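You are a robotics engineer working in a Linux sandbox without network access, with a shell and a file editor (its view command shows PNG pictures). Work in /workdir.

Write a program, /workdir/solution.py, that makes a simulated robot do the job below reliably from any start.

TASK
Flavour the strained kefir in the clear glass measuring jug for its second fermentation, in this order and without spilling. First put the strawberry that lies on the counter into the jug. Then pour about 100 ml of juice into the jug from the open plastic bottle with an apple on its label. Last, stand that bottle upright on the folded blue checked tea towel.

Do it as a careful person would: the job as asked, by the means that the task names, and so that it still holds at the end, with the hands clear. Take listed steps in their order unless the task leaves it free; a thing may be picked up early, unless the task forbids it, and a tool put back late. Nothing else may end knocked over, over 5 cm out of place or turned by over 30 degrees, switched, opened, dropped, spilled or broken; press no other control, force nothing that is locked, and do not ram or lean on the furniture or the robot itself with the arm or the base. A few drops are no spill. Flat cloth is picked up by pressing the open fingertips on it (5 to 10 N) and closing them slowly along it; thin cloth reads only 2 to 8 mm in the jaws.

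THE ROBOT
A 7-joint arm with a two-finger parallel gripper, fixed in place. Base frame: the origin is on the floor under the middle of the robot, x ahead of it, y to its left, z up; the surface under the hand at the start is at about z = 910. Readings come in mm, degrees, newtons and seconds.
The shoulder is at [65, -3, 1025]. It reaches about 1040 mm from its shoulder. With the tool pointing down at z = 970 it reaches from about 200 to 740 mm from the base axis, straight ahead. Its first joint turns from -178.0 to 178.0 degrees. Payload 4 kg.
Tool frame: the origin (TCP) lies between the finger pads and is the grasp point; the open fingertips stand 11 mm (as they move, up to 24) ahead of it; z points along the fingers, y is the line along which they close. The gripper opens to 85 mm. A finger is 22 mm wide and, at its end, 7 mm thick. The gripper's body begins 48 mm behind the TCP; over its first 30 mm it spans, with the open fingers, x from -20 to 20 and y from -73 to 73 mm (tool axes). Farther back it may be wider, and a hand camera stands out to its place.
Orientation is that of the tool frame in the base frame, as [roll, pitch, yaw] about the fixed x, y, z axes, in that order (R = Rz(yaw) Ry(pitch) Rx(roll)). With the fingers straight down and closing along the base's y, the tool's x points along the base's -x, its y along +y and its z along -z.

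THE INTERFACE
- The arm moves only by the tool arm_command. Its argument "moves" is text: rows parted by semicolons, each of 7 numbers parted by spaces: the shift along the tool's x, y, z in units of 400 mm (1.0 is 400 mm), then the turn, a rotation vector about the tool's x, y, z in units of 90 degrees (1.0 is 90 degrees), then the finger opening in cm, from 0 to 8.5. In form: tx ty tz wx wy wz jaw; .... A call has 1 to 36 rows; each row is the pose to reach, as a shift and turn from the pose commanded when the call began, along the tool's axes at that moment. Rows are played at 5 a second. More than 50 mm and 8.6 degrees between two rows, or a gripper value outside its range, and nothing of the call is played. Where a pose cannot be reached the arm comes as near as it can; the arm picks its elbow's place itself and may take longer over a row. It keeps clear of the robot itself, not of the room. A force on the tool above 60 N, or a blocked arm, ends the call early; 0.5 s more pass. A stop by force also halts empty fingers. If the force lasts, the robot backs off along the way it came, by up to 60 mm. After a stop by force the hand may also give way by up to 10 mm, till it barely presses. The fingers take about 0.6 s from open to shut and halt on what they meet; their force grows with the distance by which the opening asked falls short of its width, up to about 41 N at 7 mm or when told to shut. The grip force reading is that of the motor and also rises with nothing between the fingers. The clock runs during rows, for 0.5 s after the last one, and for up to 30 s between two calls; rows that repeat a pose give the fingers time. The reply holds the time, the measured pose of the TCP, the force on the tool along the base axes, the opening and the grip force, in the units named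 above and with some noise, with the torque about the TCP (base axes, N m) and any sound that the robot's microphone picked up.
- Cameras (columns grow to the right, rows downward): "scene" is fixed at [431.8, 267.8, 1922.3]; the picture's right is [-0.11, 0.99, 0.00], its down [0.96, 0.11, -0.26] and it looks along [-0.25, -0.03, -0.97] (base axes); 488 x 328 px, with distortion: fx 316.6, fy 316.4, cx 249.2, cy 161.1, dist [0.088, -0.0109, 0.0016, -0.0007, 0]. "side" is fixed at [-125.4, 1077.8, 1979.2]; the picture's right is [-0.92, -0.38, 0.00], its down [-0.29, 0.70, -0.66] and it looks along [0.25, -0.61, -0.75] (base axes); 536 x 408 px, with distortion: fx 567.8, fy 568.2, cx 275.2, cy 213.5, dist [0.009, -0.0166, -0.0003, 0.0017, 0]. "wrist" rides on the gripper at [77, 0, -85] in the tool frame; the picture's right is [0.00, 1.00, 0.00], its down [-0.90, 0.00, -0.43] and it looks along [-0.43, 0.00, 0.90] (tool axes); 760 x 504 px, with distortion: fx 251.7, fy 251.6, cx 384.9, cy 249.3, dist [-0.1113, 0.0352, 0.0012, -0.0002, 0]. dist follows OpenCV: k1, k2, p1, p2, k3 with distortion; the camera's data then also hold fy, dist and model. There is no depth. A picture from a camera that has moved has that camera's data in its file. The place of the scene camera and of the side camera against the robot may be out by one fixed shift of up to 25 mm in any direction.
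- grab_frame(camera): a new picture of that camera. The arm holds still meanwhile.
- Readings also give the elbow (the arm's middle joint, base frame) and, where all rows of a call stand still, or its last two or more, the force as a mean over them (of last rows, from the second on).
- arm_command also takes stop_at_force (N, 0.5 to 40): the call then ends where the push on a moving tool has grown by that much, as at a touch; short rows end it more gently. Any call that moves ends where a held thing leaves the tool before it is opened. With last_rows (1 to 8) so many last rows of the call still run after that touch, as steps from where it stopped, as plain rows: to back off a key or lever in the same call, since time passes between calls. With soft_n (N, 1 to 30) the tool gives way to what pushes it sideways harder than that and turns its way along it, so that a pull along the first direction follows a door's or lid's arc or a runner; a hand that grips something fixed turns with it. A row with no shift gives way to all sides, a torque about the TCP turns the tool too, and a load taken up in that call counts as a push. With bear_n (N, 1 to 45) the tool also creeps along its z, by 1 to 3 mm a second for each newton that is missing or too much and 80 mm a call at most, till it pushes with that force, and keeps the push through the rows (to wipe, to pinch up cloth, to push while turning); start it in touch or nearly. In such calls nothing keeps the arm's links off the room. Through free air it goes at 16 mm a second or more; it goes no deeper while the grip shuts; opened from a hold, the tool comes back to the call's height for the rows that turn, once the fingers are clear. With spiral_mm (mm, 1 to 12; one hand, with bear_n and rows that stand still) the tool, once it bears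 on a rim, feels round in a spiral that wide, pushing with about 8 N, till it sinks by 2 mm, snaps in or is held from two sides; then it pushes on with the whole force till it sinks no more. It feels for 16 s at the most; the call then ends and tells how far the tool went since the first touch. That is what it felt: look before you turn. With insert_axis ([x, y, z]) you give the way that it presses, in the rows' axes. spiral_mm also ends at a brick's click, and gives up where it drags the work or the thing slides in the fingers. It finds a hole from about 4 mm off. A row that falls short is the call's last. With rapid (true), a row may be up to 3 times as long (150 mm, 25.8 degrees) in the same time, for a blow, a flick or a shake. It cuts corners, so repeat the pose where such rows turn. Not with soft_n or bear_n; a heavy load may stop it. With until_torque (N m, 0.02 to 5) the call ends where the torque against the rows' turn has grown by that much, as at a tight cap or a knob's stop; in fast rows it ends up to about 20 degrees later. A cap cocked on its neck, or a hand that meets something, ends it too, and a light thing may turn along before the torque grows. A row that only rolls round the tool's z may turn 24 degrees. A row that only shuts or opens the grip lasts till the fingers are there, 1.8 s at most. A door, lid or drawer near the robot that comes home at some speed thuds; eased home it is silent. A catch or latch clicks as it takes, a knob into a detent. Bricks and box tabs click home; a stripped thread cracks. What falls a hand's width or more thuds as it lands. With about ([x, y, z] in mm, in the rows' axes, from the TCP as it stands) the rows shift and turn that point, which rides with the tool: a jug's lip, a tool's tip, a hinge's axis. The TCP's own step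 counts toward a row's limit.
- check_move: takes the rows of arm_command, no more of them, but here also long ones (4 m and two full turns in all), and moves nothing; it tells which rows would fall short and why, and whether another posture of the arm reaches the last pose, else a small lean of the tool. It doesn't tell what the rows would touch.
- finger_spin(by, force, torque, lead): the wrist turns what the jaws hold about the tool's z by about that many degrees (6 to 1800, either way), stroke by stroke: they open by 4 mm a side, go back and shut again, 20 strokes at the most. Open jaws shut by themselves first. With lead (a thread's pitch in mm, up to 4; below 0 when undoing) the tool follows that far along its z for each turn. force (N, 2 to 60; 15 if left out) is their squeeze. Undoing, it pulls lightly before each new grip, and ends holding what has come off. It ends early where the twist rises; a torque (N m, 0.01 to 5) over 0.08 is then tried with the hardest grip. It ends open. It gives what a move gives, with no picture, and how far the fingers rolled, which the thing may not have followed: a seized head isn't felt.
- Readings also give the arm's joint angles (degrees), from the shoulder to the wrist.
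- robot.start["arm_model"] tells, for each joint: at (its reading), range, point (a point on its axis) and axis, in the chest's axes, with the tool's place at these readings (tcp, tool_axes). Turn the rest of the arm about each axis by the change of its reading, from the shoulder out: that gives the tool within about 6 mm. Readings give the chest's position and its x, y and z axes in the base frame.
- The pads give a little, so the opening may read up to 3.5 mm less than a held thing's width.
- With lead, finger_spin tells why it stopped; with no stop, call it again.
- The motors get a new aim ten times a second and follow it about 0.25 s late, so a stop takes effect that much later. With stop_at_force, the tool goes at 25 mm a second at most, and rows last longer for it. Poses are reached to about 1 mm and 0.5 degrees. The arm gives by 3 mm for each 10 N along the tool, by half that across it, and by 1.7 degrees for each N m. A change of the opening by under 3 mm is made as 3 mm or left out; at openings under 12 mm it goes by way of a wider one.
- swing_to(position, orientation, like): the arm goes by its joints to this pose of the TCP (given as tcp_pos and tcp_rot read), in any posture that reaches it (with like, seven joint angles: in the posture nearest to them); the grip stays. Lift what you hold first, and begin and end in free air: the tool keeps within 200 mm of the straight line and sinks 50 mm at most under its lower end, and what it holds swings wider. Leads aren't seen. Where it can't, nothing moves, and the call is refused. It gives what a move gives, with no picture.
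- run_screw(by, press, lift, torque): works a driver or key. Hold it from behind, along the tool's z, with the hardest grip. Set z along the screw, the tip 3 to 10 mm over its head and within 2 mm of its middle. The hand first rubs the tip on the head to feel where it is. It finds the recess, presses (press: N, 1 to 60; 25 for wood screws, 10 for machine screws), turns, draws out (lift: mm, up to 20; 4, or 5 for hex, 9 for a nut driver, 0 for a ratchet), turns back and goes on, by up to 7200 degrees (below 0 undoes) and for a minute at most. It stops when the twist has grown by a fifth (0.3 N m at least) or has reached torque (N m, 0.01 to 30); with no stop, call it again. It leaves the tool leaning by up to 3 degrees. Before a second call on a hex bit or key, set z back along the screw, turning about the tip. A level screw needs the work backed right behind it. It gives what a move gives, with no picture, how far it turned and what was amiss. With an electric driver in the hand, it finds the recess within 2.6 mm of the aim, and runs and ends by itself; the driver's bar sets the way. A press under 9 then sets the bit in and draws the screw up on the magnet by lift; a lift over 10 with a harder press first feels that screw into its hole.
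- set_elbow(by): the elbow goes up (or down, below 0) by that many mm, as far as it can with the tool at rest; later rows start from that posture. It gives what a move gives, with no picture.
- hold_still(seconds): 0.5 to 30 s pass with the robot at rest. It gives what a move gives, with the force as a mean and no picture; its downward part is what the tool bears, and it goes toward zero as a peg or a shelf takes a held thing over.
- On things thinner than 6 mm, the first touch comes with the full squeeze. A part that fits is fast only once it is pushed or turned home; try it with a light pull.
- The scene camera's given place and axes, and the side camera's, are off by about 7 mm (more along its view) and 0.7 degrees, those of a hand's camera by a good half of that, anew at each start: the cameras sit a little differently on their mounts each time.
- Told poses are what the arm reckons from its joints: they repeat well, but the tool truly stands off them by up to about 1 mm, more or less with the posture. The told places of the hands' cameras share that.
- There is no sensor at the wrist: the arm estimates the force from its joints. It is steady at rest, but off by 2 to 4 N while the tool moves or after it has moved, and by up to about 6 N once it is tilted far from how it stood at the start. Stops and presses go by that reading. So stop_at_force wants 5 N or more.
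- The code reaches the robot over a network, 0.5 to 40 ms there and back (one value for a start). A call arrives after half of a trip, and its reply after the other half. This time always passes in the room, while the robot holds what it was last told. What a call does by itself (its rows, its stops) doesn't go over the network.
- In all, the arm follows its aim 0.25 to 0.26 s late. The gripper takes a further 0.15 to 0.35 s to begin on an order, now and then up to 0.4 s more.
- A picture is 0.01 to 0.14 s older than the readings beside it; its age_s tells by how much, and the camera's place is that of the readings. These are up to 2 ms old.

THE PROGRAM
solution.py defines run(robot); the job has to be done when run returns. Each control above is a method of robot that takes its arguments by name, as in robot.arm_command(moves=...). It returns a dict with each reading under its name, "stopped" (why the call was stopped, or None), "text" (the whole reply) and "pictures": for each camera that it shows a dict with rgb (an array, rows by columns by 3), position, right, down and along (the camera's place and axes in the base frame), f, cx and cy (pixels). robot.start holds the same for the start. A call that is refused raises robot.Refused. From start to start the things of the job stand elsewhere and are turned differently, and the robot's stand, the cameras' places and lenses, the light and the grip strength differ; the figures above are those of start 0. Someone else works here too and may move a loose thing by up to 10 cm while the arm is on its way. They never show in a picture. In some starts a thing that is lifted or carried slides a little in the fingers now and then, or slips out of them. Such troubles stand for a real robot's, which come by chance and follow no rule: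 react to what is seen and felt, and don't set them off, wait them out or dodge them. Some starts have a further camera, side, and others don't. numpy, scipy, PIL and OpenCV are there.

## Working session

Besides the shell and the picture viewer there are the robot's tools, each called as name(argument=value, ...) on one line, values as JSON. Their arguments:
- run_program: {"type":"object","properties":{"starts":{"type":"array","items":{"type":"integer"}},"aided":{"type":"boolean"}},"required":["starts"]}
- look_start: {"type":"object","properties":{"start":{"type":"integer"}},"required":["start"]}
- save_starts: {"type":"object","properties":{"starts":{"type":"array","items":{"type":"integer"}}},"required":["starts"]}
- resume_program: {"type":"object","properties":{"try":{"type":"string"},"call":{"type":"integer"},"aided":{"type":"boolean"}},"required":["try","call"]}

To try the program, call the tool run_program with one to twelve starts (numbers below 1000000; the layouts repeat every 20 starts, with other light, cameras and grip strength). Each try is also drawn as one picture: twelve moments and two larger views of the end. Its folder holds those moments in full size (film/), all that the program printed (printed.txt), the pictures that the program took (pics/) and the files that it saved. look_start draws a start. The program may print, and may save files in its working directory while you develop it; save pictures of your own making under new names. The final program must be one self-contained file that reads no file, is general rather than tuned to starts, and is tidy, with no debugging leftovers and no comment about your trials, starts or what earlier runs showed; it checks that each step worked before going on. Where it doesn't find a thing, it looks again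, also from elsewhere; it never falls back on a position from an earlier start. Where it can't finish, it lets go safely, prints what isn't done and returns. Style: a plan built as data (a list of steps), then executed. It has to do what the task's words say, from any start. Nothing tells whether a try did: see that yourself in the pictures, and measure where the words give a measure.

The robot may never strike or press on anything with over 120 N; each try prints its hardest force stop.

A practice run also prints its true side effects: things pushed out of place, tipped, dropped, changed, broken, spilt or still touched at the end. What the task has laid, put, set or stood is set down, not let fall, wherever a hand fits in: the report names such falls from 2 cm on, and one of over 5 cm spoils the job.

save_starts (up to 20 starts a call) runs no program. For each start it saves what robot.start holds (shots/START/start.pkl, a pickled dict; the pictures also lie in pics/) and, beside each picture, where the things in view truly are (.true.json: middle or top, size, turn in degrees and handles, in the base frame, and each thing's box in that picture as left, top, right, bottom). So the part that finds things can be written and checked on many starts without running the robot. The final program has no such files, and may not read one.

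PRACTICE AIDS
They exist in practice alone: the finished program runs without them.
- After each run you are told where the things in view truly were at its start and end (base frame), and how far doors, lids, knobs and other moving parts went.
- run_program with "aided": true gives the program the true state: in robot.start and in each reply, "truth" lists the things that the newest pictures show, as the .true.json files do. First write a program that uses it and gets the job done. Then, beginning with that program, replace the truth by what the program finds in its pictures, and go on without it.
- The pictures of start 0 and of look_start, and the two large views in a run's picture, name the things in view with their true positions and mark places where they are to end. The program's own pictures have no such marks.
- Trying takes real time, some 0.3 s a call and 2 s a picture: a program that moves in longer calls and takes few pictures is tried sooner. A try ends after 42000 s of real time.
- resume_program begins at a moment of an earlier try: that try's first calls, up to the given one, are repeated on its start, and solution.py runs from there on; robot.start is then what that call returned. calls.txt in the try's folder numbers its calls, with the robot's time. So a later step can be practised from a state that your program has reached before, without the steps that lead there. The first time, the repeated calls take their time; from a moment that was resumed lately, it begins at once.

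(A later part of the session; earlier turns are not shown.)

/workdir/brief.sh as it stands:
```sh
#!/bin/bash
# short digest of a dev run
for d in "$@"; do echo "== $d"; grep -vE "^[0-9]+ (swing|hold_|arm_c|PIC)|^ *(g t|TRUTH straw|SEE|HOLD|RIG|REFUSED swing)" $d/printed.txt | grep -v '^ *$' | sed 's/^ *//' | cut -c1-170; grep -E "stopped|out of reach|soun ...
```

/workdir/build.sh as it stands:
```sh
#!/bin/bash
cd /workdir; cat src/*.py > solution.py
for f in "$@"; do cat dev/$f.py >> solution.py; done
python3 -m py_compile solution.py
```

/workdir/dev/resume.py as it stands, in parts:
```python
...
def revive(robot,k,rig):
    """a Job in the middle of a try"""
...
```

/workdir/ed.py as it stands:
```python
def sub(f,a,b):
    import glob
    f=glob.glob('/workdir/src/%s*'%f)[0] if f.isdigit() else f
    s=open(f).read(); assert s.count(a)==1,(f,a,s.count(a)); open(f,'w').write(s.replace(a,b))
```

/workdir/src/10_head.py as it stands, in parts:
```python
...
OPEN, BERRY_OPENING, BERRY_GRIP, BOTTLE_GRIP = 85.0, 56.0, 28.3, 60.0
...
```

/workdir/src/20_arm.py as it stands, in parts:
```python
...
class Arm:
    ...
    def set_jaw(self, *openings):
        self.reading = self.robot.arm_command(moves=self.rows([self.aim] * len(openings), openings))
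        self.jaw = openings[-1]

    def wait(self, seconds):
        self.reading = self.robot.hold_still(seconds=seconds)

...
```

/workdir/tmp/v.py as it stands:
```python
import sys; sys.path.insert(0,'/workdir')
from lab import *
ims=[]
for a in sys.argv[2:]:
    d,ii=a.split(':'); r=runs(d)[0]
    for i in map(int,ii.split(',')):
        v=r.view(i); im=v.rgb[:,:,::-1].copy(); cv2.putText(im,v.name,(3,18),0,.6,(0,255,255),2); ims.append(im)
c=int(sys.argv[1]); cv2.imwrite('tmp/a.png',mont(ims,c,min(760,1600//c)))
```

View /workdir/runs/023_start7/film.png

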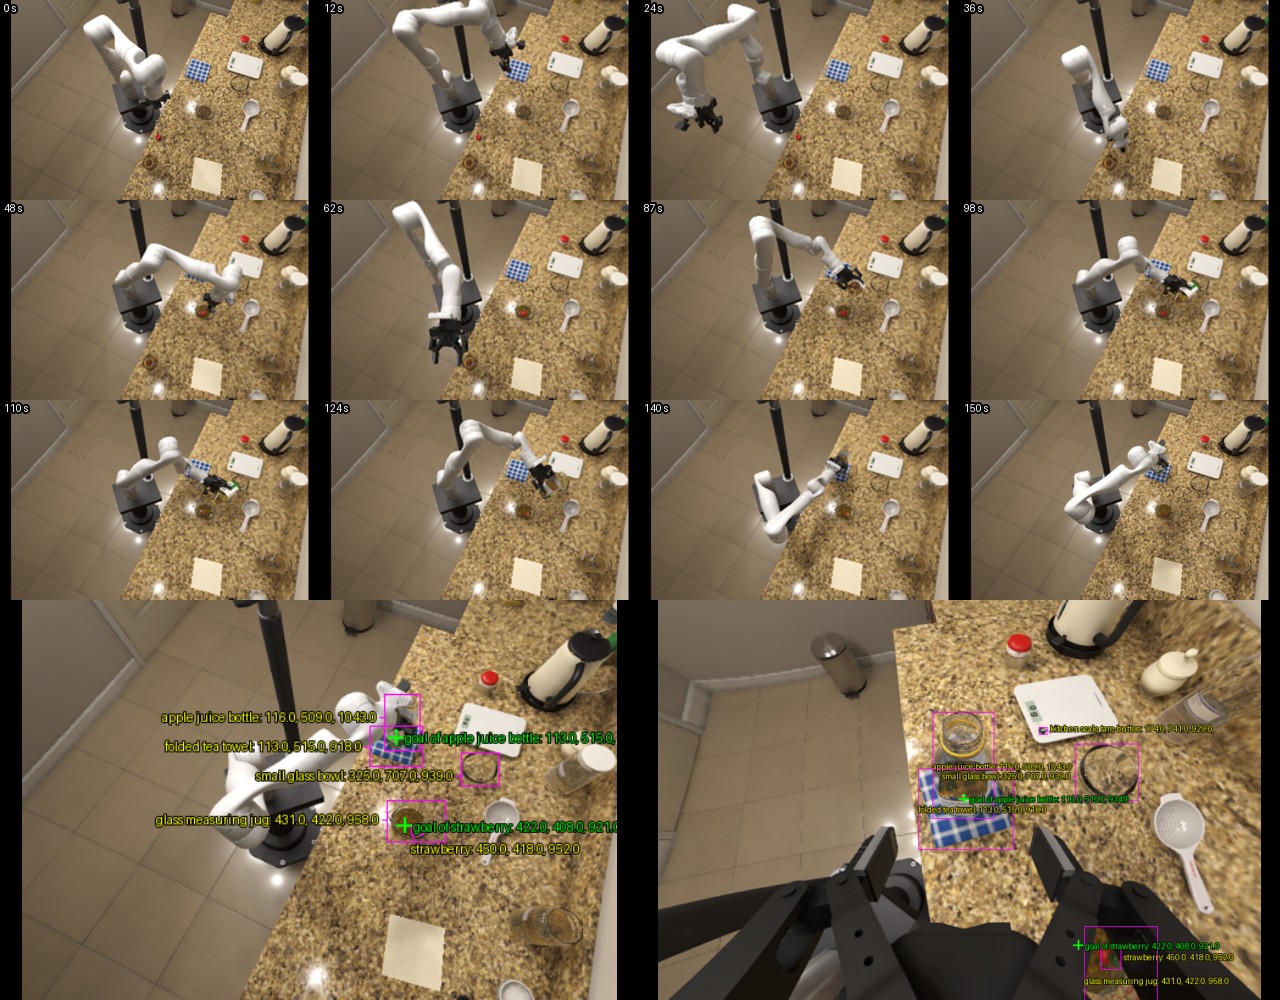

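```bash
cd /workdir; grep -n "" runs/023_start3/calls.txt | sed -n '30,38p' | cut -c1-140; cat > dev/e4.py <<'E'
def _run(robot):
    job=revive(robot,3,([0,0,0],[0,0,0],[.161,.362])); arm=job.arm
    arm.set_jaw(42); arm.set_jaw(27.0); print('ASK',arm.reading['gripper_width'],arm.reading['grip_force'])
    for i in range(3): arm.wait(3)
    arm.set_jaw(42)
E
./build.sh spy resume e4
```

```text
30:30 43.1 s grab_frame
31:31 44.7 s arm_command
32:32 44.7 s grab_frame
33:33 46.3 s arm_command
34:34 47.4 s arm_command
35:35 49.2 s arm_command
36:36 51.3 s arm_command
37:37 53.8 s swing_to
38:38 54.5 s arm_command
```

resume_program(try="023_start3", call=34, aided=true)

```text
start 3: the program ran to its end; ended at 61 s after 6 calls; force stops 0; side effects: none; picture: runs/024_start3/film.png
truly, at the start (base frame, mm): strawberry middle [713.0, 109.0, 925.0], turned 33.0 degrees; glass measuring jug middle [375.0, 264.0, 958.0], turned 150.0 degrees; apple juice bottle middle [755.0, -11.0, 1026.0], turned 52.0 degrees; folded tea towel middle [132.0, 453.0, 918.0], turned 36.0 degrees
truly, at the end (base frame, mm): strawberry middle [713.0, 108.0, 925.0], turned 32.0 degrees; glass measuring jug middle [375.0, 264.0, 958.0], turned 150.0 degrees; apple juice bottle middle [755.0, -11.0, 1026.0], turned 52.0 degrees; folded tea towel middle [132.0, 453.0, 918.0], turned 36.0 degrees; lid middle [813.0, 36.0, 917.0], turned -45.0 degrees; muslin jar cover middle [756.0, 276.0, 910.0], its own corners [[646.0, 253.0, 910.0], [780.0, 165.0, 910.0], [867.0, 300.0, 910.0], [733.0, 387.0, 910.0]], 100% lying open; white plastic funnel middle [919.0, 170.0, 962.0], turned -45.0 degrees; spoon middle [976.0, -14.0, 919.0], turned 127.0 degrees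; black bottle cap middle [908.0, 343.0, 918.0], turned -45.0 degrees; cotton string middle [683.0, 437.0, 911.0]; raisin dish middle [1082.0, 121.0, 933.0], turned -45.0 degrees; wooden spoon middle [827.0, -233.0, 918.0], turned -45.0 degrees; glass bottle middle [1004.0, 368.0, 1023.0], turned -55.0 degrees; white jar lid middle [940.0, 474.0, 918.0], turned -25.0 degrees
truly, parts that move: right unit drawer slides from 0 (shut) to 475 (open) mm: 0 at the start, 0 to 0 on the way, 0 at the end
```

```bash
cd /workdir; cut -c1-130 runs/024_start3/printed.txt | head -12; sed -i 's/27.0/25.8/' dev/e4.py; ./build.sh spy resume e4
```

```text
1 arm_c set_jaw/_run/_run_code t 48.1 [708.9, 111.0, 937.0] F [-1.54, -1.96, -0.59] w 41.9 0.0 q [13, 37, 1, 79, 7, 40, -16]
2 arm_c set_jaw/_run/_run_code t 49.8 [708.9, 111.1, 937.4] F [-1.68, -1.95, 0.4] w 30.1 11.3 q [13, 37, 1, 79, 7, 40, -16]
ASK 30.1 11.3
3 hold_ wait/_run/_run_code t 53.3 [708.8, 111.1, 937.4] F [-1.42, -1.98, 1.96] w 30.1 11.7 q [13, 37, 1, 79, 7, 40, -16]
4 hold_ wait/_run/_run_code t 56.8 [708.8, 111.1, 937.4] F [-1.44, -2.0, 1.97] w 30.1 11.3 q [13, 37, 1, 79, 7, 40, -16]
5 hold_ wait/_run/_run_code t 60.4 [708.8, 111.1, 937.4] F [-1.46, -2.03, 1.99] w 30.1 11.9 q [13, 37, 1, 79, 7, 40, -16]
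6 arm_c set_jaw/_run/_run_code t 61.5 [708.8, 110.7, 936.3] F [-1.76, -1.32, 1.4] w 42.5 0.0 q [12, 37, 1, 80, 6, 40, -16]
CPU 0.03345205099999998



                                                                                                                                  
```

resume_program(try="023_start3", call=34, aided=true)

```text
start 3: the program ran to its end; ended at 62 s after 6 calls; force stops 0; side effects: strawberry broken; picture: runs/025_start3/film.png
truly, at the start (base frame, mm): strawberry middle [713.0, 109.0, 925.0], turned 33.0 degrees; glass measuring jug middle [375.0, 264.0, 958.0], turned 150.0 degrees; apple juice bottle middle [755.0, -11.0, 1026.0], turned 52.0 degrees; folded tea towel middle [132.0, 453.0, 918.0], turned 36.0 degrees
truly, at the end (base frame, mm): strawberry middle [713.0, 108.0, 925.0], turned 32.0 degrees; glass measuring jug middle [375.0, 264.0, 958.0], turned 150.0 degrees; apple juice bottle middle [755.0, -11.0, 1026.0], turned 52.0 degrees; folded tea towel middle [132.0, 453.0, 918.0], turned 36.0 degrees; lid middle [813.0, 36.0, 917.0], turned -45.0 degrees; muslin jar cover middle [756.0, 276.0, 910.0], its own corners [[646.0, 253.0, 910.0], [780.0, 165.0, 910.0], [867.0, 300.0, 910.0], [733.0, 387.0, 910.0]], 100% lying open; white plastic funnel middle [919.0, 170.0, 962.0], turned -45.0 degrees; spoon middle [976.0, -14.0, 919.0], turned 127.0 degrees; black bottle cap middle [908.0, 343.0, 918.0], turned -45.0 degrees; cotton string middle [683.0, 437.0, 911.0]; raisin dish middle [1082.0, 121.0, 933.0], turned -45.0 degrees; wooden spoon middle [827.0, -233.0, 918.0], turned -45.0 degrees; glass bottle middle [1004.0, 368.0, 1023.0], turned -55.0 degrees; white jar lid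 middle [940.0, 474.0, 918.0], turned -25.0 degrees
```

```bash
cd /workdir; cut -c1-130 runs/025_start3/printed.txt | head -12
```

```text
1 arm_c set_jaw/_run/_run_code t 48.1 [708.9, 111.0, 937.0] F [-1.54, -1.96, -0.59] w 41.9 0.0 q [13, 37, 1, 79, 7, 40, -16]
2 arm_c set_jaw/_run/_run_code t 49.9 [708.9, 111.0, 937.6] F [-2.11, -2.16, 0.69] w 28.8 13.0 q [12, 37, 1, 79, 6, 40, -16]
ASK 28.8 13.0
3 hold_ wait/_run/_run_code t 53.4 [708.8, 111.0, 937.6] F [-2.51, -2.6, 2.72] w 28.8 12.2 q [12, 37, 1, 80, 6, 40, -16]
4 hold_ wait/_run/_run_code t 56.9 [708.8, 111.0, 937.6] F [-2.53, -2.62, 2.73] w 28.8 11.9 q [12, 37, 1, 80, 6, 40, -16]
5 hold_ wait/_run/_run_code t 60.5 [708.8, 111.0, 937.6] F [-2.6, -2.66, 2.74] w 28.8 11.5 q [12, 37, 1, 80, 6, 40, -16]
6 arm_c set_jaw/_run/_run_code t 61.6 [708.7, 110.9, 936.4] F [-2.21, -1.79, 1.34] w 42.5 0.0 q [12, 37, 1, 80, 6, 40, -16]
CPU 0.03062140799999996



                                                                                                                                  
```

```bash
cd /workdir; python3 - <<'E'
from ed import sub
sub('60','for width in (BERRY_GRIP, BERRY_GRIP - 3):','for width in (BERRY_GRIP, BERRY_GRIP, BERRY_GRIP - 2):')
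E
./build.sh spy
```

```text
(no output)
```

run_program(starts=[10,12,13,14,15,17,18,19,28,29], aided=true)

```text
start 10: the program ran to its end; ended at 146 s after 99 calls; force stops 0; side effects: none; picture: runs/026_start10/film.png
truly, at the start (base frame, mm): strawberry middle [586.0, 95.0, 925.0], turned 165.0 degrees; glass measuring jug middle [568.0, 434.0, 958.0], turned 131.0 degrees; apple juice bottle middle [600.0, 215.0, 1026.0], turned 67.0 degrees; folded tea towel middle [203.0, 559.0, 918.0], turned -65.0 degrees
truly, at the end (base frame, mm): strawberry middle [604.0, 435.0, 963.0], turned -96.0 degrees; glass measuring jug middle [568.0, 434.0, 958.0], turned 131.0 degrees; apple juice bottle middle [201.0, 562.0, 1043.0], turned 116.0 degrees; folded tea towel middle [203.0, 560.0, 918.0], turned -65.0 degrees; small glass bowl middle [325.0, 778.0, 939.0], turned -45.0 degrees; kitchen scale tare button middle [174.0, 811.0, 929.0], slid to -0.0 (shut 0.0, open 2.0)
truly, parts that move: right middle cupboard door turns from 0 (shut) to 108 (open) degrees: 0 at the start, 0 to 0 on the way, 0 at the end; kitchen scale tare button slides from 0 (shut) to 2 (open) mm: -0 at the start, -0 to -0 on the way, -0 at the end; top left unit drawer slides from 0 (shut) to 475 (open) mm: 0 at the start, 0 to 0 on the way, 0 at the end

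start 12: the program ran to its end; ended at 152 s after 100 calls; force stops 0; side effects: none; picture: runs/026_start12/film.png
truly, at the start (base frame, mm): strawberry middle [367.0, 237.0, 925.0], turned 76.0 degrees; glass measuring jug middle [413.0, 448.0, 958.0], turned -148.0 degrees; apple juice bottle middle [642.0, -35.0, 1026.0], turned 21.0 degrees; folded tea towel middle [159.0, 617.0, 918.0], turned -159.0 degrees
truly, at the end (base frame, mm): strawberry middle [452.0, 437.0, 961.0], turned 82.0 degrees; glass measuring jug middle [413.0, 448.0, 958.0], turned -148.0 degrees; apple juice bottle middle [162.0, 613.0, 1043.0], turned -147.0 degrees; folded tea towel middle [159.0, 617.0, 918.0], turned -159.0 degrees; kitchen scale tare button middle [245.0, 741.0, 929.0], slid to -0.0 (shut 0.0, open 2.0); small glass bowl middle [396.0, 707.0, 939.0], turned -45.0 degrees; kitchen scale middle [262.0, 841.0, 919.0], turned -42.0 degrees
truly, parts that move: left middle cupboard door turns from 0 (shut) to 108 (open) degrees: 0 at the start, 0 to 0 on the way, 0 at the end; kitchen scale tare button slides from 0 (shut) to 2 (open) mm: -0 at the start, -0 to -0 on the way, -0 at the end; right unit drawer slides from 0 (shut) to 475 (open) mm: 0 at the start, 0 to 0 on the way, 0 at the end; top left unit drawer slides from 0 (shut) to 475 (open) mm: 0 at the start, 0 to 0 on the way, 0 at the end; dial turns from 0 (shut) to 355 (open) degrees: 0 at the start, 0 to 0 on the way, 0 at the end; kettle switch turns from 0 (shut) to 14 (open) degrees: 0 at the start, 0 to 0 on the way, 0 at the end; second left unit drawer slides from 0 (shut) to 475 (open) mm: 0 at the start, 0 to 0 on the way, 0 at the end

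start 13: the program ran to its end; ended at 258 s after 165 calls; force stops 0; side effects: none; picture: runs/026_start13/film.png
truly, at the start (base frame, mm): strawberry middle [606.0, -8.0, 925.0], turned 120.0 degrees; glass measuring jug middle [314.0, 517.0, 958.0], turned 166.0 degrees; apple juice bottle middle [575.0, 185.0, 1026.0], turned -115.0 degrees; folded tea towel middle [94.0, 633.0, 918.0], turned 152.0 degrees
truly, at the end (base frame, mm): strawberry middle [320.0, 518.0, 946.0], turned -96.0 degrees; glass measuring jug middle [314.0, 517.0, 958.0], turned 166.0 degrees; apple juice bottle middle [575.0, 185.0, 1026.0], turned -115.0 degrees; folded tea towel middle [94.0, 633.0, 918.0], turned 152.0 degrees; lid middle [849.0, 71.0, 917.0], turned -45.0 degrees; muslin jar cover middle [792.0, 311.0, 910.0], its own corners [[681.0, 288.0, 910.0], [815.0, 200.0, 910.0], [903.0, 335.0, 910.0], [768.0, 422.0, 910.0]], 100% lying open
truly, parts that move: right unit drawer slides from 0 (shut) to 475 (open) mm: 0 at the start, 0 to 0 on the way, 0 at the end; right middle cupboard door turns from 0 (shut) to 108 (open) degrees: 0 at the start, 0 to 0 on the way, 0 at the end; kitchen scale tare button slides from 0 (shut) to 2 (open) mm: -0 at the start, -0 to -0 on the way, -0 at the end

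start 14: the program ran to its end; ended at 143 s after 98 calls; force stops 0; side effects: none; picture: runs/026_start14/film.png
truly, at the start (base frame, mm): strawberry middle [567.0, 128.0, 925.0], turned -13.0 degrees; glass measuring jug middle [484.0, 314.0, 958.0], turned -163.0 degrees; apple juice bottle middle [730.0, 140.0, 1026.0], turned -68.0 degrees; folded tea towel middle [308.0, 487.0, 918.0], turned 14.0 degrees
truly, at the end (base frame, mm): strawberry middle [501.0, 289.0, 959.0], turned 19.0 degrees; glass measuring jug middle [484.0, 314.0, 958.0], turned -163.0 degrees; apple juice bottle middle [303.0, 490.0, 1043.0], turned 12.0 degrees; folded tea towel middle [308.0, 487.0, 918.0], turned 14.0 degrees; small glass bowl middle [396.0, 707.0, 939.0], turned -45.0 degrees; kitchen scale tare button middle [245.0, 741.0, 929.0], slid to -0.0 (shut 0.0, open 2.0)
truly, parts that move: right middle cupboard door turns from 0 (shut) to 108 (open) degrees: 0 at the start, 0 to 0 on the way, 0 at the end; kitchen scale tare button slides from 0 (shut) to 2 (open) mm: -0 at the start, -0 to -0 on the way, -0 at the end; dial turns from 0 (shut) to 355 (open) degrees: 0 at the start, 0 to 0 on the way, 0 at the end; top left unit drawer slides from 0 (shut) to 475 (open) mm: 0 at the start, 0 to 0 on the way, 0 at the end; kettle switch turns from 0 (shut) to 14 (open) degrees: 0 at the start, 0 to 0 on the way, 0 at the end

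start 15: the program ran to its end; ended at 162 s after 106 calls; force stops 0; side effects: none; picture: runs/026_start15/film.png
truly, at the start (base frame, mm): strawberry middle [529.0, 238.0, 925.0], turned -125.0 degrees; glass measuring jug middle [429.0, 554.0, 958.0], turned 147.0 degrees; apple juice bottle middle [540.0, 92.0, 1026.0], turned 4.0 degrees; folded tea towel middle [351.0, 299.0, 918.0], turned 133.0 degrees
truly, at the end (base frame, mm): strawberry middle [422.0, 568.0, 960.0], turned -124.0 degrees; glass measuring jug middle [429.0, 554.0, 958.0], turned 147.0 degrees; apple juice bottle middle [350.0, 302.0, 1043.0], turned 13.0 degrees; folded tea towel middle [351.0, 299.0, 918.0], turned 133.0 degrees
truly, parts that move: kitchen scale tare button slides from 0 (shut) to 2 (open) mm: -0 at the start, -0 to -0 on the way, -0 at the end; dial turns from 0 (shut) to 355 (open) degrees: 0 at the start, 0 to 0 on the way, 0 at the end

start 17: the program ran to its end; ended at 143 s after 99 calls; force stops 0; side effects: none; picture: runs/026_start17/film.png
truly, at the start (base frame, mm): strawberry middle [530.0, 77.0, 925.0], turned 61.0 degrees; glass measuring jug middle [413.0, 348.0, 958.0], turned 14.0 degrees; apple juice bottle middle [700.0, 96.0, 1026.0], turned 74.0 degrees; folded tea towel middle [237.0, 482.0, 918.0], turned -65.0 degrees
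truly, at the end (base frame, mm): strawberry middle [403.0, 366.0, 960.0], turned 166.0 degrees; glass measuring jug middle [413.0, 348.0, 958.0], turned 14.0 degrees; apple juice bottle middle [234.0, 486.0, 1043.0], turned 99.0 degrees; folded tea towel middle [236.0, 483.0, 918.0], turned -65.0 degrees; small glass bowl middle [360.0, 743.0, 939.0], turned -45.0 degrees
truly, parts that move: right middle cupboard door turns from 0 (shut) to 108 (open) degrees: 0 at the start, 0 to 0 on the way, 0 at the end; right unit drawer slides from 0 (shut) to 475 (open) mm: 0 at the start, 0 to 0 on the way, 0 at the end

start 18: the program ran to its end; ended at 153 s after 109 calls; force stops 0; side effects: none; picture: runs/026_start18/film.png
truly, at the start (base frame, mm): strawberry middle [701.0, 212.0, 925.0], turned 166.0 degrees; glass measuring jug middle [585.0, 367.0, 958.0], turned 142.0 degrees; apple juice bottle middle [735.0, -63.0, 1026.0], turned 159.0 degrees; folded tea towel middle [216.0, 485.0, 918.0], turned 80.0 degrees
truly, at the end (base frame, mm): strawberry middle [624.0, 360.0, 961.0], turned -120.0 degrees; glass measuring jug middle [585.0, 367.0, 958.0], turned 142.0 degrees; apple juice bottle middle [218.0, 483.0, 1043.0], turned -67.0 degrees; folded tea towel middle [216.0, 485.0, 918.0], turned 80.0 degrees; small glass bowl middle [396.0, 707.0, 939.0], turned -45.0 degrees; kitchen scale tare button middle [245.0, 741.0, 929.0], slid to -0.0 (shut 0.0, open 2.0)
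truly, parts that move: right unit drawer slides from 0 (shut) to 475 (open) mm: 0 at the start, 0 to 0 on the way, 0 at the end; kitchen scale tare button slides from 0 (shut) to 2 (open) mm: -0 at the start, -0 to -0 on the way, -0 at the end; top left unit drawer slides from 0 (shut) to 475 (open) mm: 0 at the start, 0 to 0 on the way, 0 at the end

start 19: the program ran to its end; ended at 163 s after 111 calls; force stops 0; side effects: none; picture: runs/026_start19/film.png
truly, at the start (base frame, mm): strawberry middle [500.0, 226.0, 925.0], turned -108.0 degrees; glass measuring jug middle [394.0, 358.0, 958.0], turned 131.0 degrees; apple juice bottle middle [590.0, 41.0, 1026.0], turned -107.0 degrees; folded tea towel middle [195.0, 571.0, 918.0], turned 60.0 degrees
truly, at the end (base frame, mm): strawberry middle [399.0, 373.0, 961.0], turned -8.0 degrees; glass measuring jug middle [394.0, 358.0, 958.0], turned 131.0 degrees; apple juice bottle middle [198.0, 573.0, 1043.0], turned -77.0 degrees; folded tea towel middle [195.0, 572.0, 918.0], turned 60.0 degrees; small glass bowl middle [290.0, 743.0, 939.0], turned -45.0 degrees; kitchen scale tare button middle [139.0, 776.0, 929.0], slid to -0.0 (shut 0.0, open 2.0)
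truly, parts that move: kitchen scale tare button slides from 0 (shut) to 2 (open) mm: -0 at the start, -0 to -0 on the way, -0 at the end; top left unit drawer slides from 0 (shut) to 475 (open) mm: 0 at the start, 0 to 0 on the way, 0 at the end

start 28: the program ran to its end; ended at 302 s after 182 calls; force stops 0; side effects: none; picture: runs/026_start28/film.png
truly, at the start (base frame, mm): strawberry middle [542.0, -451.0, 925.0], turned 67.0 degrees; glass measuring jug middle [519.0, -142.0, 958.0], turned 72.0 degrees; apple juice bottle middle [448.0, -430.0, 1026.0], turned -77.0 degrees; folded tea towel middle [404.0, 314.0, 918.0], turned -128.0 degrees
truly, at the end (base frame, mm): strawberry middle [503.0, -143.0, 946.0], turned 138.0 degrees; glass measuring jug middle [519.0, -142.0, 958.0], turned 72.0 degrees; apple juice bottle middle [448.0, -430.0, 1026.0], turned -77.0 degrees; folded tea towel middle [404.0, 314.0, 918.0], turned -128.0 degrees; lid middle [550.0, -600.0, 917.0], turned -90.0 degrees; muslin jar cover middle [680.0, -390.0, 910.0], its own corners [[585.0, -328.0, 910.0], [618.0, -485.0, 910.0], [775.0, -452.0, 910.0], [742.0, -295.0, 910.0]], 100% lying open; wooden spoon middle [370.0, -800.0, 918.0], turned -90.0 degrees; white plastic funnel middle [720.0, -580.0, 962.0], turned -90.0 degrees; spoon middle [630.0, -750.0, 919.0], turned 82.0 degrees
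truly, parts that move: kitchen scale tare button slides from 0 (shut) to 2 (open) mm: -0 at the start, -0 to -0 on the way, -0 at the end

start 29: the program ran to its end; ended at 152 s after 103 calls; force stops 0; side effects: none; picture: runs/026_start29/film.png
truly, at the start (base frame, mm): strawberry middle [716.0, 135.0, 925.0], turned -141.0 degrees; glass measuring jug middle [546.0, 323.0, 958.0], turned 15.0 degrees; apple juice bottle middle [646.0, 189.0, 1026.0], turned 49.0 degrees; folded tea towel middle [328.0, 419.0, 918.0], turned 108.0 degrees
truly, at the end (base frame, mm): strawberry middle [507.0, 304.0, 960.0], turned -152.0 degrees; glass measuring jug middle [546.0, 323.0, 958.0], turned 15.0 degrees; apple juice bottle middle [326.0, 416.0, 1043.0], turned 97.0 degrees; folded tea towel middle [328.0, 418.0, 918.0], turned 108.0 degrees; small glass bowl middle [360.0, 672.0, 939.0], turned -45.0 degrees
truly, parts that move: kitchen scale tare button slides from 0 (shut) to 2 (open) mm: -0 at the start, -0 to -0 on the way, -0 at the end
```

```bash
cd /workdir; ./brief.sh runs/026*
```

```text
== runs/026_start10
GAUGE 100.0 first 506 tilt 84.1 Stance(azimuth=24.199747214539606, side=-1)
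Done: the strawberry and about 100 ml of juice are in the jug, and the bottle stands on the towel.
CPU 10.787617993
95 arm_c set_down/stand_bottle/_run_code t 139.1 [203.9, 556.8, 1026.7] F [0.8, 4.2, -1.5] w 66.7 24.9 stopped in row 15: the force on the tool change
== runs/026_start12
GAUGE 100.3 first 630 tilt 80.3 Stance(azimuth=36.025383004587376, side=-1)
Done: the strawberry and about 100 ml of juice are in the jug, and the bottle stands on the towel.
CPU 10.54087103
96 arm_c set_down/stand_bottle/_run_code t 144.7 [163.0, 610.7, 1015.2] F [-1.4, 1.8, 1.3] w 66.5 25.9 stopped in row 15: the force on the tool change
== runs/026_start13
Trying to pick up the bottle: the bottle has been moved.
Trying to pick up the bottle: the bottle has been moved.
Trying to pick up the bottle: the bottle has been moved.
Trying to pick up the bottle: the bottle has been moved.
Trying to pick up the bottle: the bottle has been moved.
Trying to pick up the bottle: the bottle has been moved.
Trying to pick up the bottle: the bottle has been moved.
Trying to pick up the bottle: the bottle has been moved.
Not done: pick up the bottle; pour the juice; stand the bottle on the towel.
CPU 14.313149185999999
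== runs/026_start14
GAUGE 100.0 first 518 tilt 83.5 Stance(azimuth=6.140826293705658, side=-1)
Done: the strawberry and about 100 ml of juice are in the jug, and the bottle stands on the towel.
CPU 10.606713399
93 arm_c set_down/stand_bottle/_run_code t 135.4 [303.9, 486.4, 1015.7] F [0.6, -3.4, -2.5] w 66.8 30.5 stopped in row 14: the force on the tool chang
== runs/026_start15
GAUGE 99.5 first 615 tilt 80.6 Stance(azimuth=69.64718788919735, side=-1)
Done: the strawberry and about 100 ml of juice are in the jug, and the bottle stands on the towel.
CPU 10.560312828
101 arm_c set_down/stand_bottle/_run_code t 155.0 [352.4, 286.8, 1015.9] F [-0.6, 0.4, -3.1] w 66.8 26.6 stopped in row 15: the force on the tool chan
== runs/026_start17
GAUGE 99.9 first 515 tilt 83.9 Stance(azimuth=75.67510012257087, side=1)
Done: the strawberry and about 100 ml of juice are in the jug, and the bottle stands on the towel.
CPU 9.914026042
95 arm_c set_down/stand_bottle/_run_code t 136.5 [235.6, 478.0, 1039.0] F [0.4, 1.4, -5.3] w 67.6 23.0 stopped in row 14: the force on the tool change
== runs/026_start18
GAUGE 100.8 first 554 tilt 82.5 Stance(azimuth=48.62966748108529, side=1)
Done: the strawberry and about 101 ml of juice are in the jug, and the bottle stands on the towel.
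CPU 10.377082381000001
102 arm_c set_down/stand_bottle/_run_code t 146.3 [218.8, 480.9, 1015.0] F [2.6, -1.3, -3.5] w 67.6 21.7 stopped in row 15: the force on the tool chan
== runs/026_start19
GAUGE 98.8 first 694 tilt 78.0 Stance(azimuth=75.13051456992474, side=1)
Done: the strawberry and about 99 ml of juice are in the jug, and the bottle stands on the towel.
CPU 11.260480392
99 arm_c set_down/stand_bottle/_run_code t 142.9 [197.9, 570.9, 1014.9] F [-5.4, 1.7, -3.3] w 66.8 26.6 stopped in row 15: the force on the tool chang
== runs/026_start28
Trying to pick up the bottle: the bottle has been moved.
Trying to pick up the bottle: the bottle has been moved.
Trying to pick up the bottle: the bottle has been moved.
Trying to pick up the bottle: the bottle has been moved.
Trying to pick up the bottle: the bottle has been moved.
Trying to pick up the bottle: the bottle has been moved.
Trying to pick up the bottle: the bottle has been moved.
Trying to pick up the bottle: the bottle has been moved.
Not done: pick up the bottle; pour the juice; stand the bottle on the towel.
CPU 13.242880635
== runs/026_start29
GAUGE 100.1 first 587 tilt 81.3 Stance(azimuth=64.18644989311025, side=1)
Done: the strawberry and about 100 ml of juice are in the jug, and the bottle stands on the towel.
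CPU 10.740053384
99 arm_c set_down/stand_bottle/_run_code t 143.8 [327.4, 404.8, 1014.9] F [-2.5, -0.7, -1.3] w 67.2 22.7 stopped in row 16: the force on the tool chan
```

```bash
cd /workdir; for s in 13 28; do echo == $s; grep -E "SEE bottle|PIC.*take_bottle|Trying" runs/026_start$s/printed.txt | sed -n '1,22p' | cut -c1-110; done; grep -h "SEE bottle" runs/026*/printed.txt runs/023*/printed.txt | grep -v NONE | sed -E 's/.*err \[(.*), (.*)\] (.*)/\1 \2 \3/' | awk '{y=($3+405)%90-45; printf "%.0f/%d ", sqrt($1*$1+$2*$2), y}'
```

```text
== 13
   SEE bottle [572.5, 184.0, 910.0] -24 err [-2.5, -1.0] 91
   SEE bottle [573.0, 183.4, 910.0] -24 err [-2.0, -1.6] 91
38 PIC 10 locate take_bottle _run_code
   SEE bottle [572.4, 184.2, 910.0] -25 err [-2.6, -0.8] 90
45 PIC 11 approach take_bottle _run_code
   SEE bottle [573.8, 183.8, 910.0] -25 err [-1.2, -1.2] 90
47 PIC 12 approach take_bottle _run_code
   SEE bottle [573.5, 177.7, 910.0] -31 err [-1.5, -7.3] 84
49 PIC 13 approach take_bottle _run_code
   SEE bottle [584.2, 138.2, 910.0] -41 err [9.2, -46.8] 74
Trying to pick up the bottle: the bottle has been moved.
57 PIC 14 locate take_bottle _run_code
   SEE bottle [573.3, 183.3, 910.0] -25 err [-1.7, -1.7] 90
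62 PIC 15 approach take_bottle _run_code
   SEE bottle [573.7, 183.0, 910.0] -26 err [-1.3, -2.0] 89
64 PIC 16 approach take_bottle _run_code
   SEE bottle [573.8, 178.6, 910.0] -31 err [-1.2, -6.4] 84
66 PIC 17 approach take_bottle _run_code
   SEE bottle [584.3, 137.5, 910.0] -41 err [9.3, -47.5] 74
Trying to pick up the bottle: the bottle has been moved.
74 PIC 18 locate take_bottle _run_code
   SEE bottle [572.9, 182.8, 910.0] -24 err [-2.1, -2.2] 91
== 28
   SEE bottle [444.5, -430.4, 910.0] 17 err [-3.5, -0.4] 94
   SEE bottle [444.1, -430.4, 910.0] 11 err [-3.9, -0.4] 88
37 PIC 10 locate take_bottle _run_code
   SEE bottle [444.2, -430.0, 910.0] 16 err [-3.8, -0.0] 93
45 PIC 11 approach take_bottle _run_code
   SEE bottle [444.0, -431.5, 910.0] 15 err [-4.0, -1.5] 92
47 PIC 12 approach take_bottle _run_code
   SEE bottle [373.0, -447.6, 910.0] 15 err [-75.0, -17.6] 92
Trying to pick up the bottle: the bottle has been moved.
56 PIC 13 locate take_bottle _run_code
   SEE bottle [444.5, -430.2, 910.0] 17 err [-3.5, -0.2] 94
64 PIC 14 approach take_bottle _run_code
   SEE bottle [444.4, -431.5, 910.0] 15 err [-3.6, -1.5] 92
66 PIC 15 approach take_bottle _run_code
   SEE bottle [374.2, -449.5, 910.0] 15 err [-73.8, -19.5] 92
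Trying to pick up the bottle: the bottle has been moved.
75 PIC 16 locate take_bottle _run_code
   SEE bottle [444.3, -430.0, 910.0] 17 err [-3.7, -0.0] 94
83 PIC 17 approach take_bottle _run_code
   SEE bottle [444.5, -431.6, 910.0] 15 err [-3.5, -1.6] 92
85 PIC 18 approach take_bottle _run_code
   SEE bottle [373.4, -448.5, 910.0] 15 err [-74.6, -18.5] 92
2/0 2/-2 2/0 2/0 2/-1 1/2 1/2 3/0 3/-4 2/3 2/1 2/1 1/-2 3/1 3/1 3/0 2/0 7/-6 48/-16 2/0 2/-1 7/-6 48/-16 3/1 3/2 5/4 78/4 3/-3 3/2 6/4 80/4 4/-3 4/3 5/4 80/4 3/-3 3/3 5/4 79/4 3/-3 3/-1 6/-6 43/-13 3/-1 2/0 7/-6 46/-16 1/-3 1/1 1/1 1/3 1/1 1/1 2/0 2/-4 2/-9 3/-6 3/-6 2/-2 0/0 1/-3 2/-1 3/-1 1/-1 0/-4 1/0 2/-1 2/0 2/1 1/3 2/-1 1/1 2/1 1/-1 1/-4 1/-2 0/-4 1/-1 1/6 4/4 4/-2 4/3 4/2 77/2 4/4 4/2 76/2 4/4 4/2 77/2 4/5 4/1 76/1 4/4 4/1 77/1 4/4 4/1 76/1 3/5 4/1 77/1 4/5 4/1 76/1 2/0 1/6 1/0 1/-1 1/-1 1/-1 1/4 2/0 2/-1 1/-1 1/-1 1/-1 1/-1 1/-1 1/-1 1/-1 0/-1 1/3 2/0 3/-2 3/0 4/0 3/-2 2/3 3/-2 3/-4 3/3 2/1 2/2 2/-3 1/1 0/0 1/0 1/0 1/0 0/2 1/-1 1/0 1/0 2/-1 1/3 2/0 2/1 2/1 2/0 1/0 2/0 4/0 2/-4 2/6 2/3 2/2 2/-4 0/-1 1/-1 1/0 1/1 3/-9 1/0 1/0 3/1 3/1 3/1 2/2 2/2 2/1 1/2 
```

```bash
cd /workdir && ls && wc -l src/* && python3 tmp/v.py 2 026_start13:11,12,13 026_start28:11,12
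```

```text
__pycache__
base.py
bot.py
brief.sh
build.sh
cam.py
dev
devlib.py
ed.py
exp1.py
exp2.py
exp3.py
exp4.py
exp5.py
fake.py
lab.py
mm.py
mont.py
pics
reach.py
runs
shots
solution.py
src
src_bak1
start0
t_kin.py
t_survey.py
tmp
  172 src/10_head.py
  182 src/20_arm.py
  158 src/30_view.py
   52 src/35_calib.py
  153 src/40_find.py
   62 src/45_hold.py
   67 src/50_gauge.py
  197 src/55_scene.py
  319 src/60_job.py
   38 src/70_plan.py
 1400 total
```

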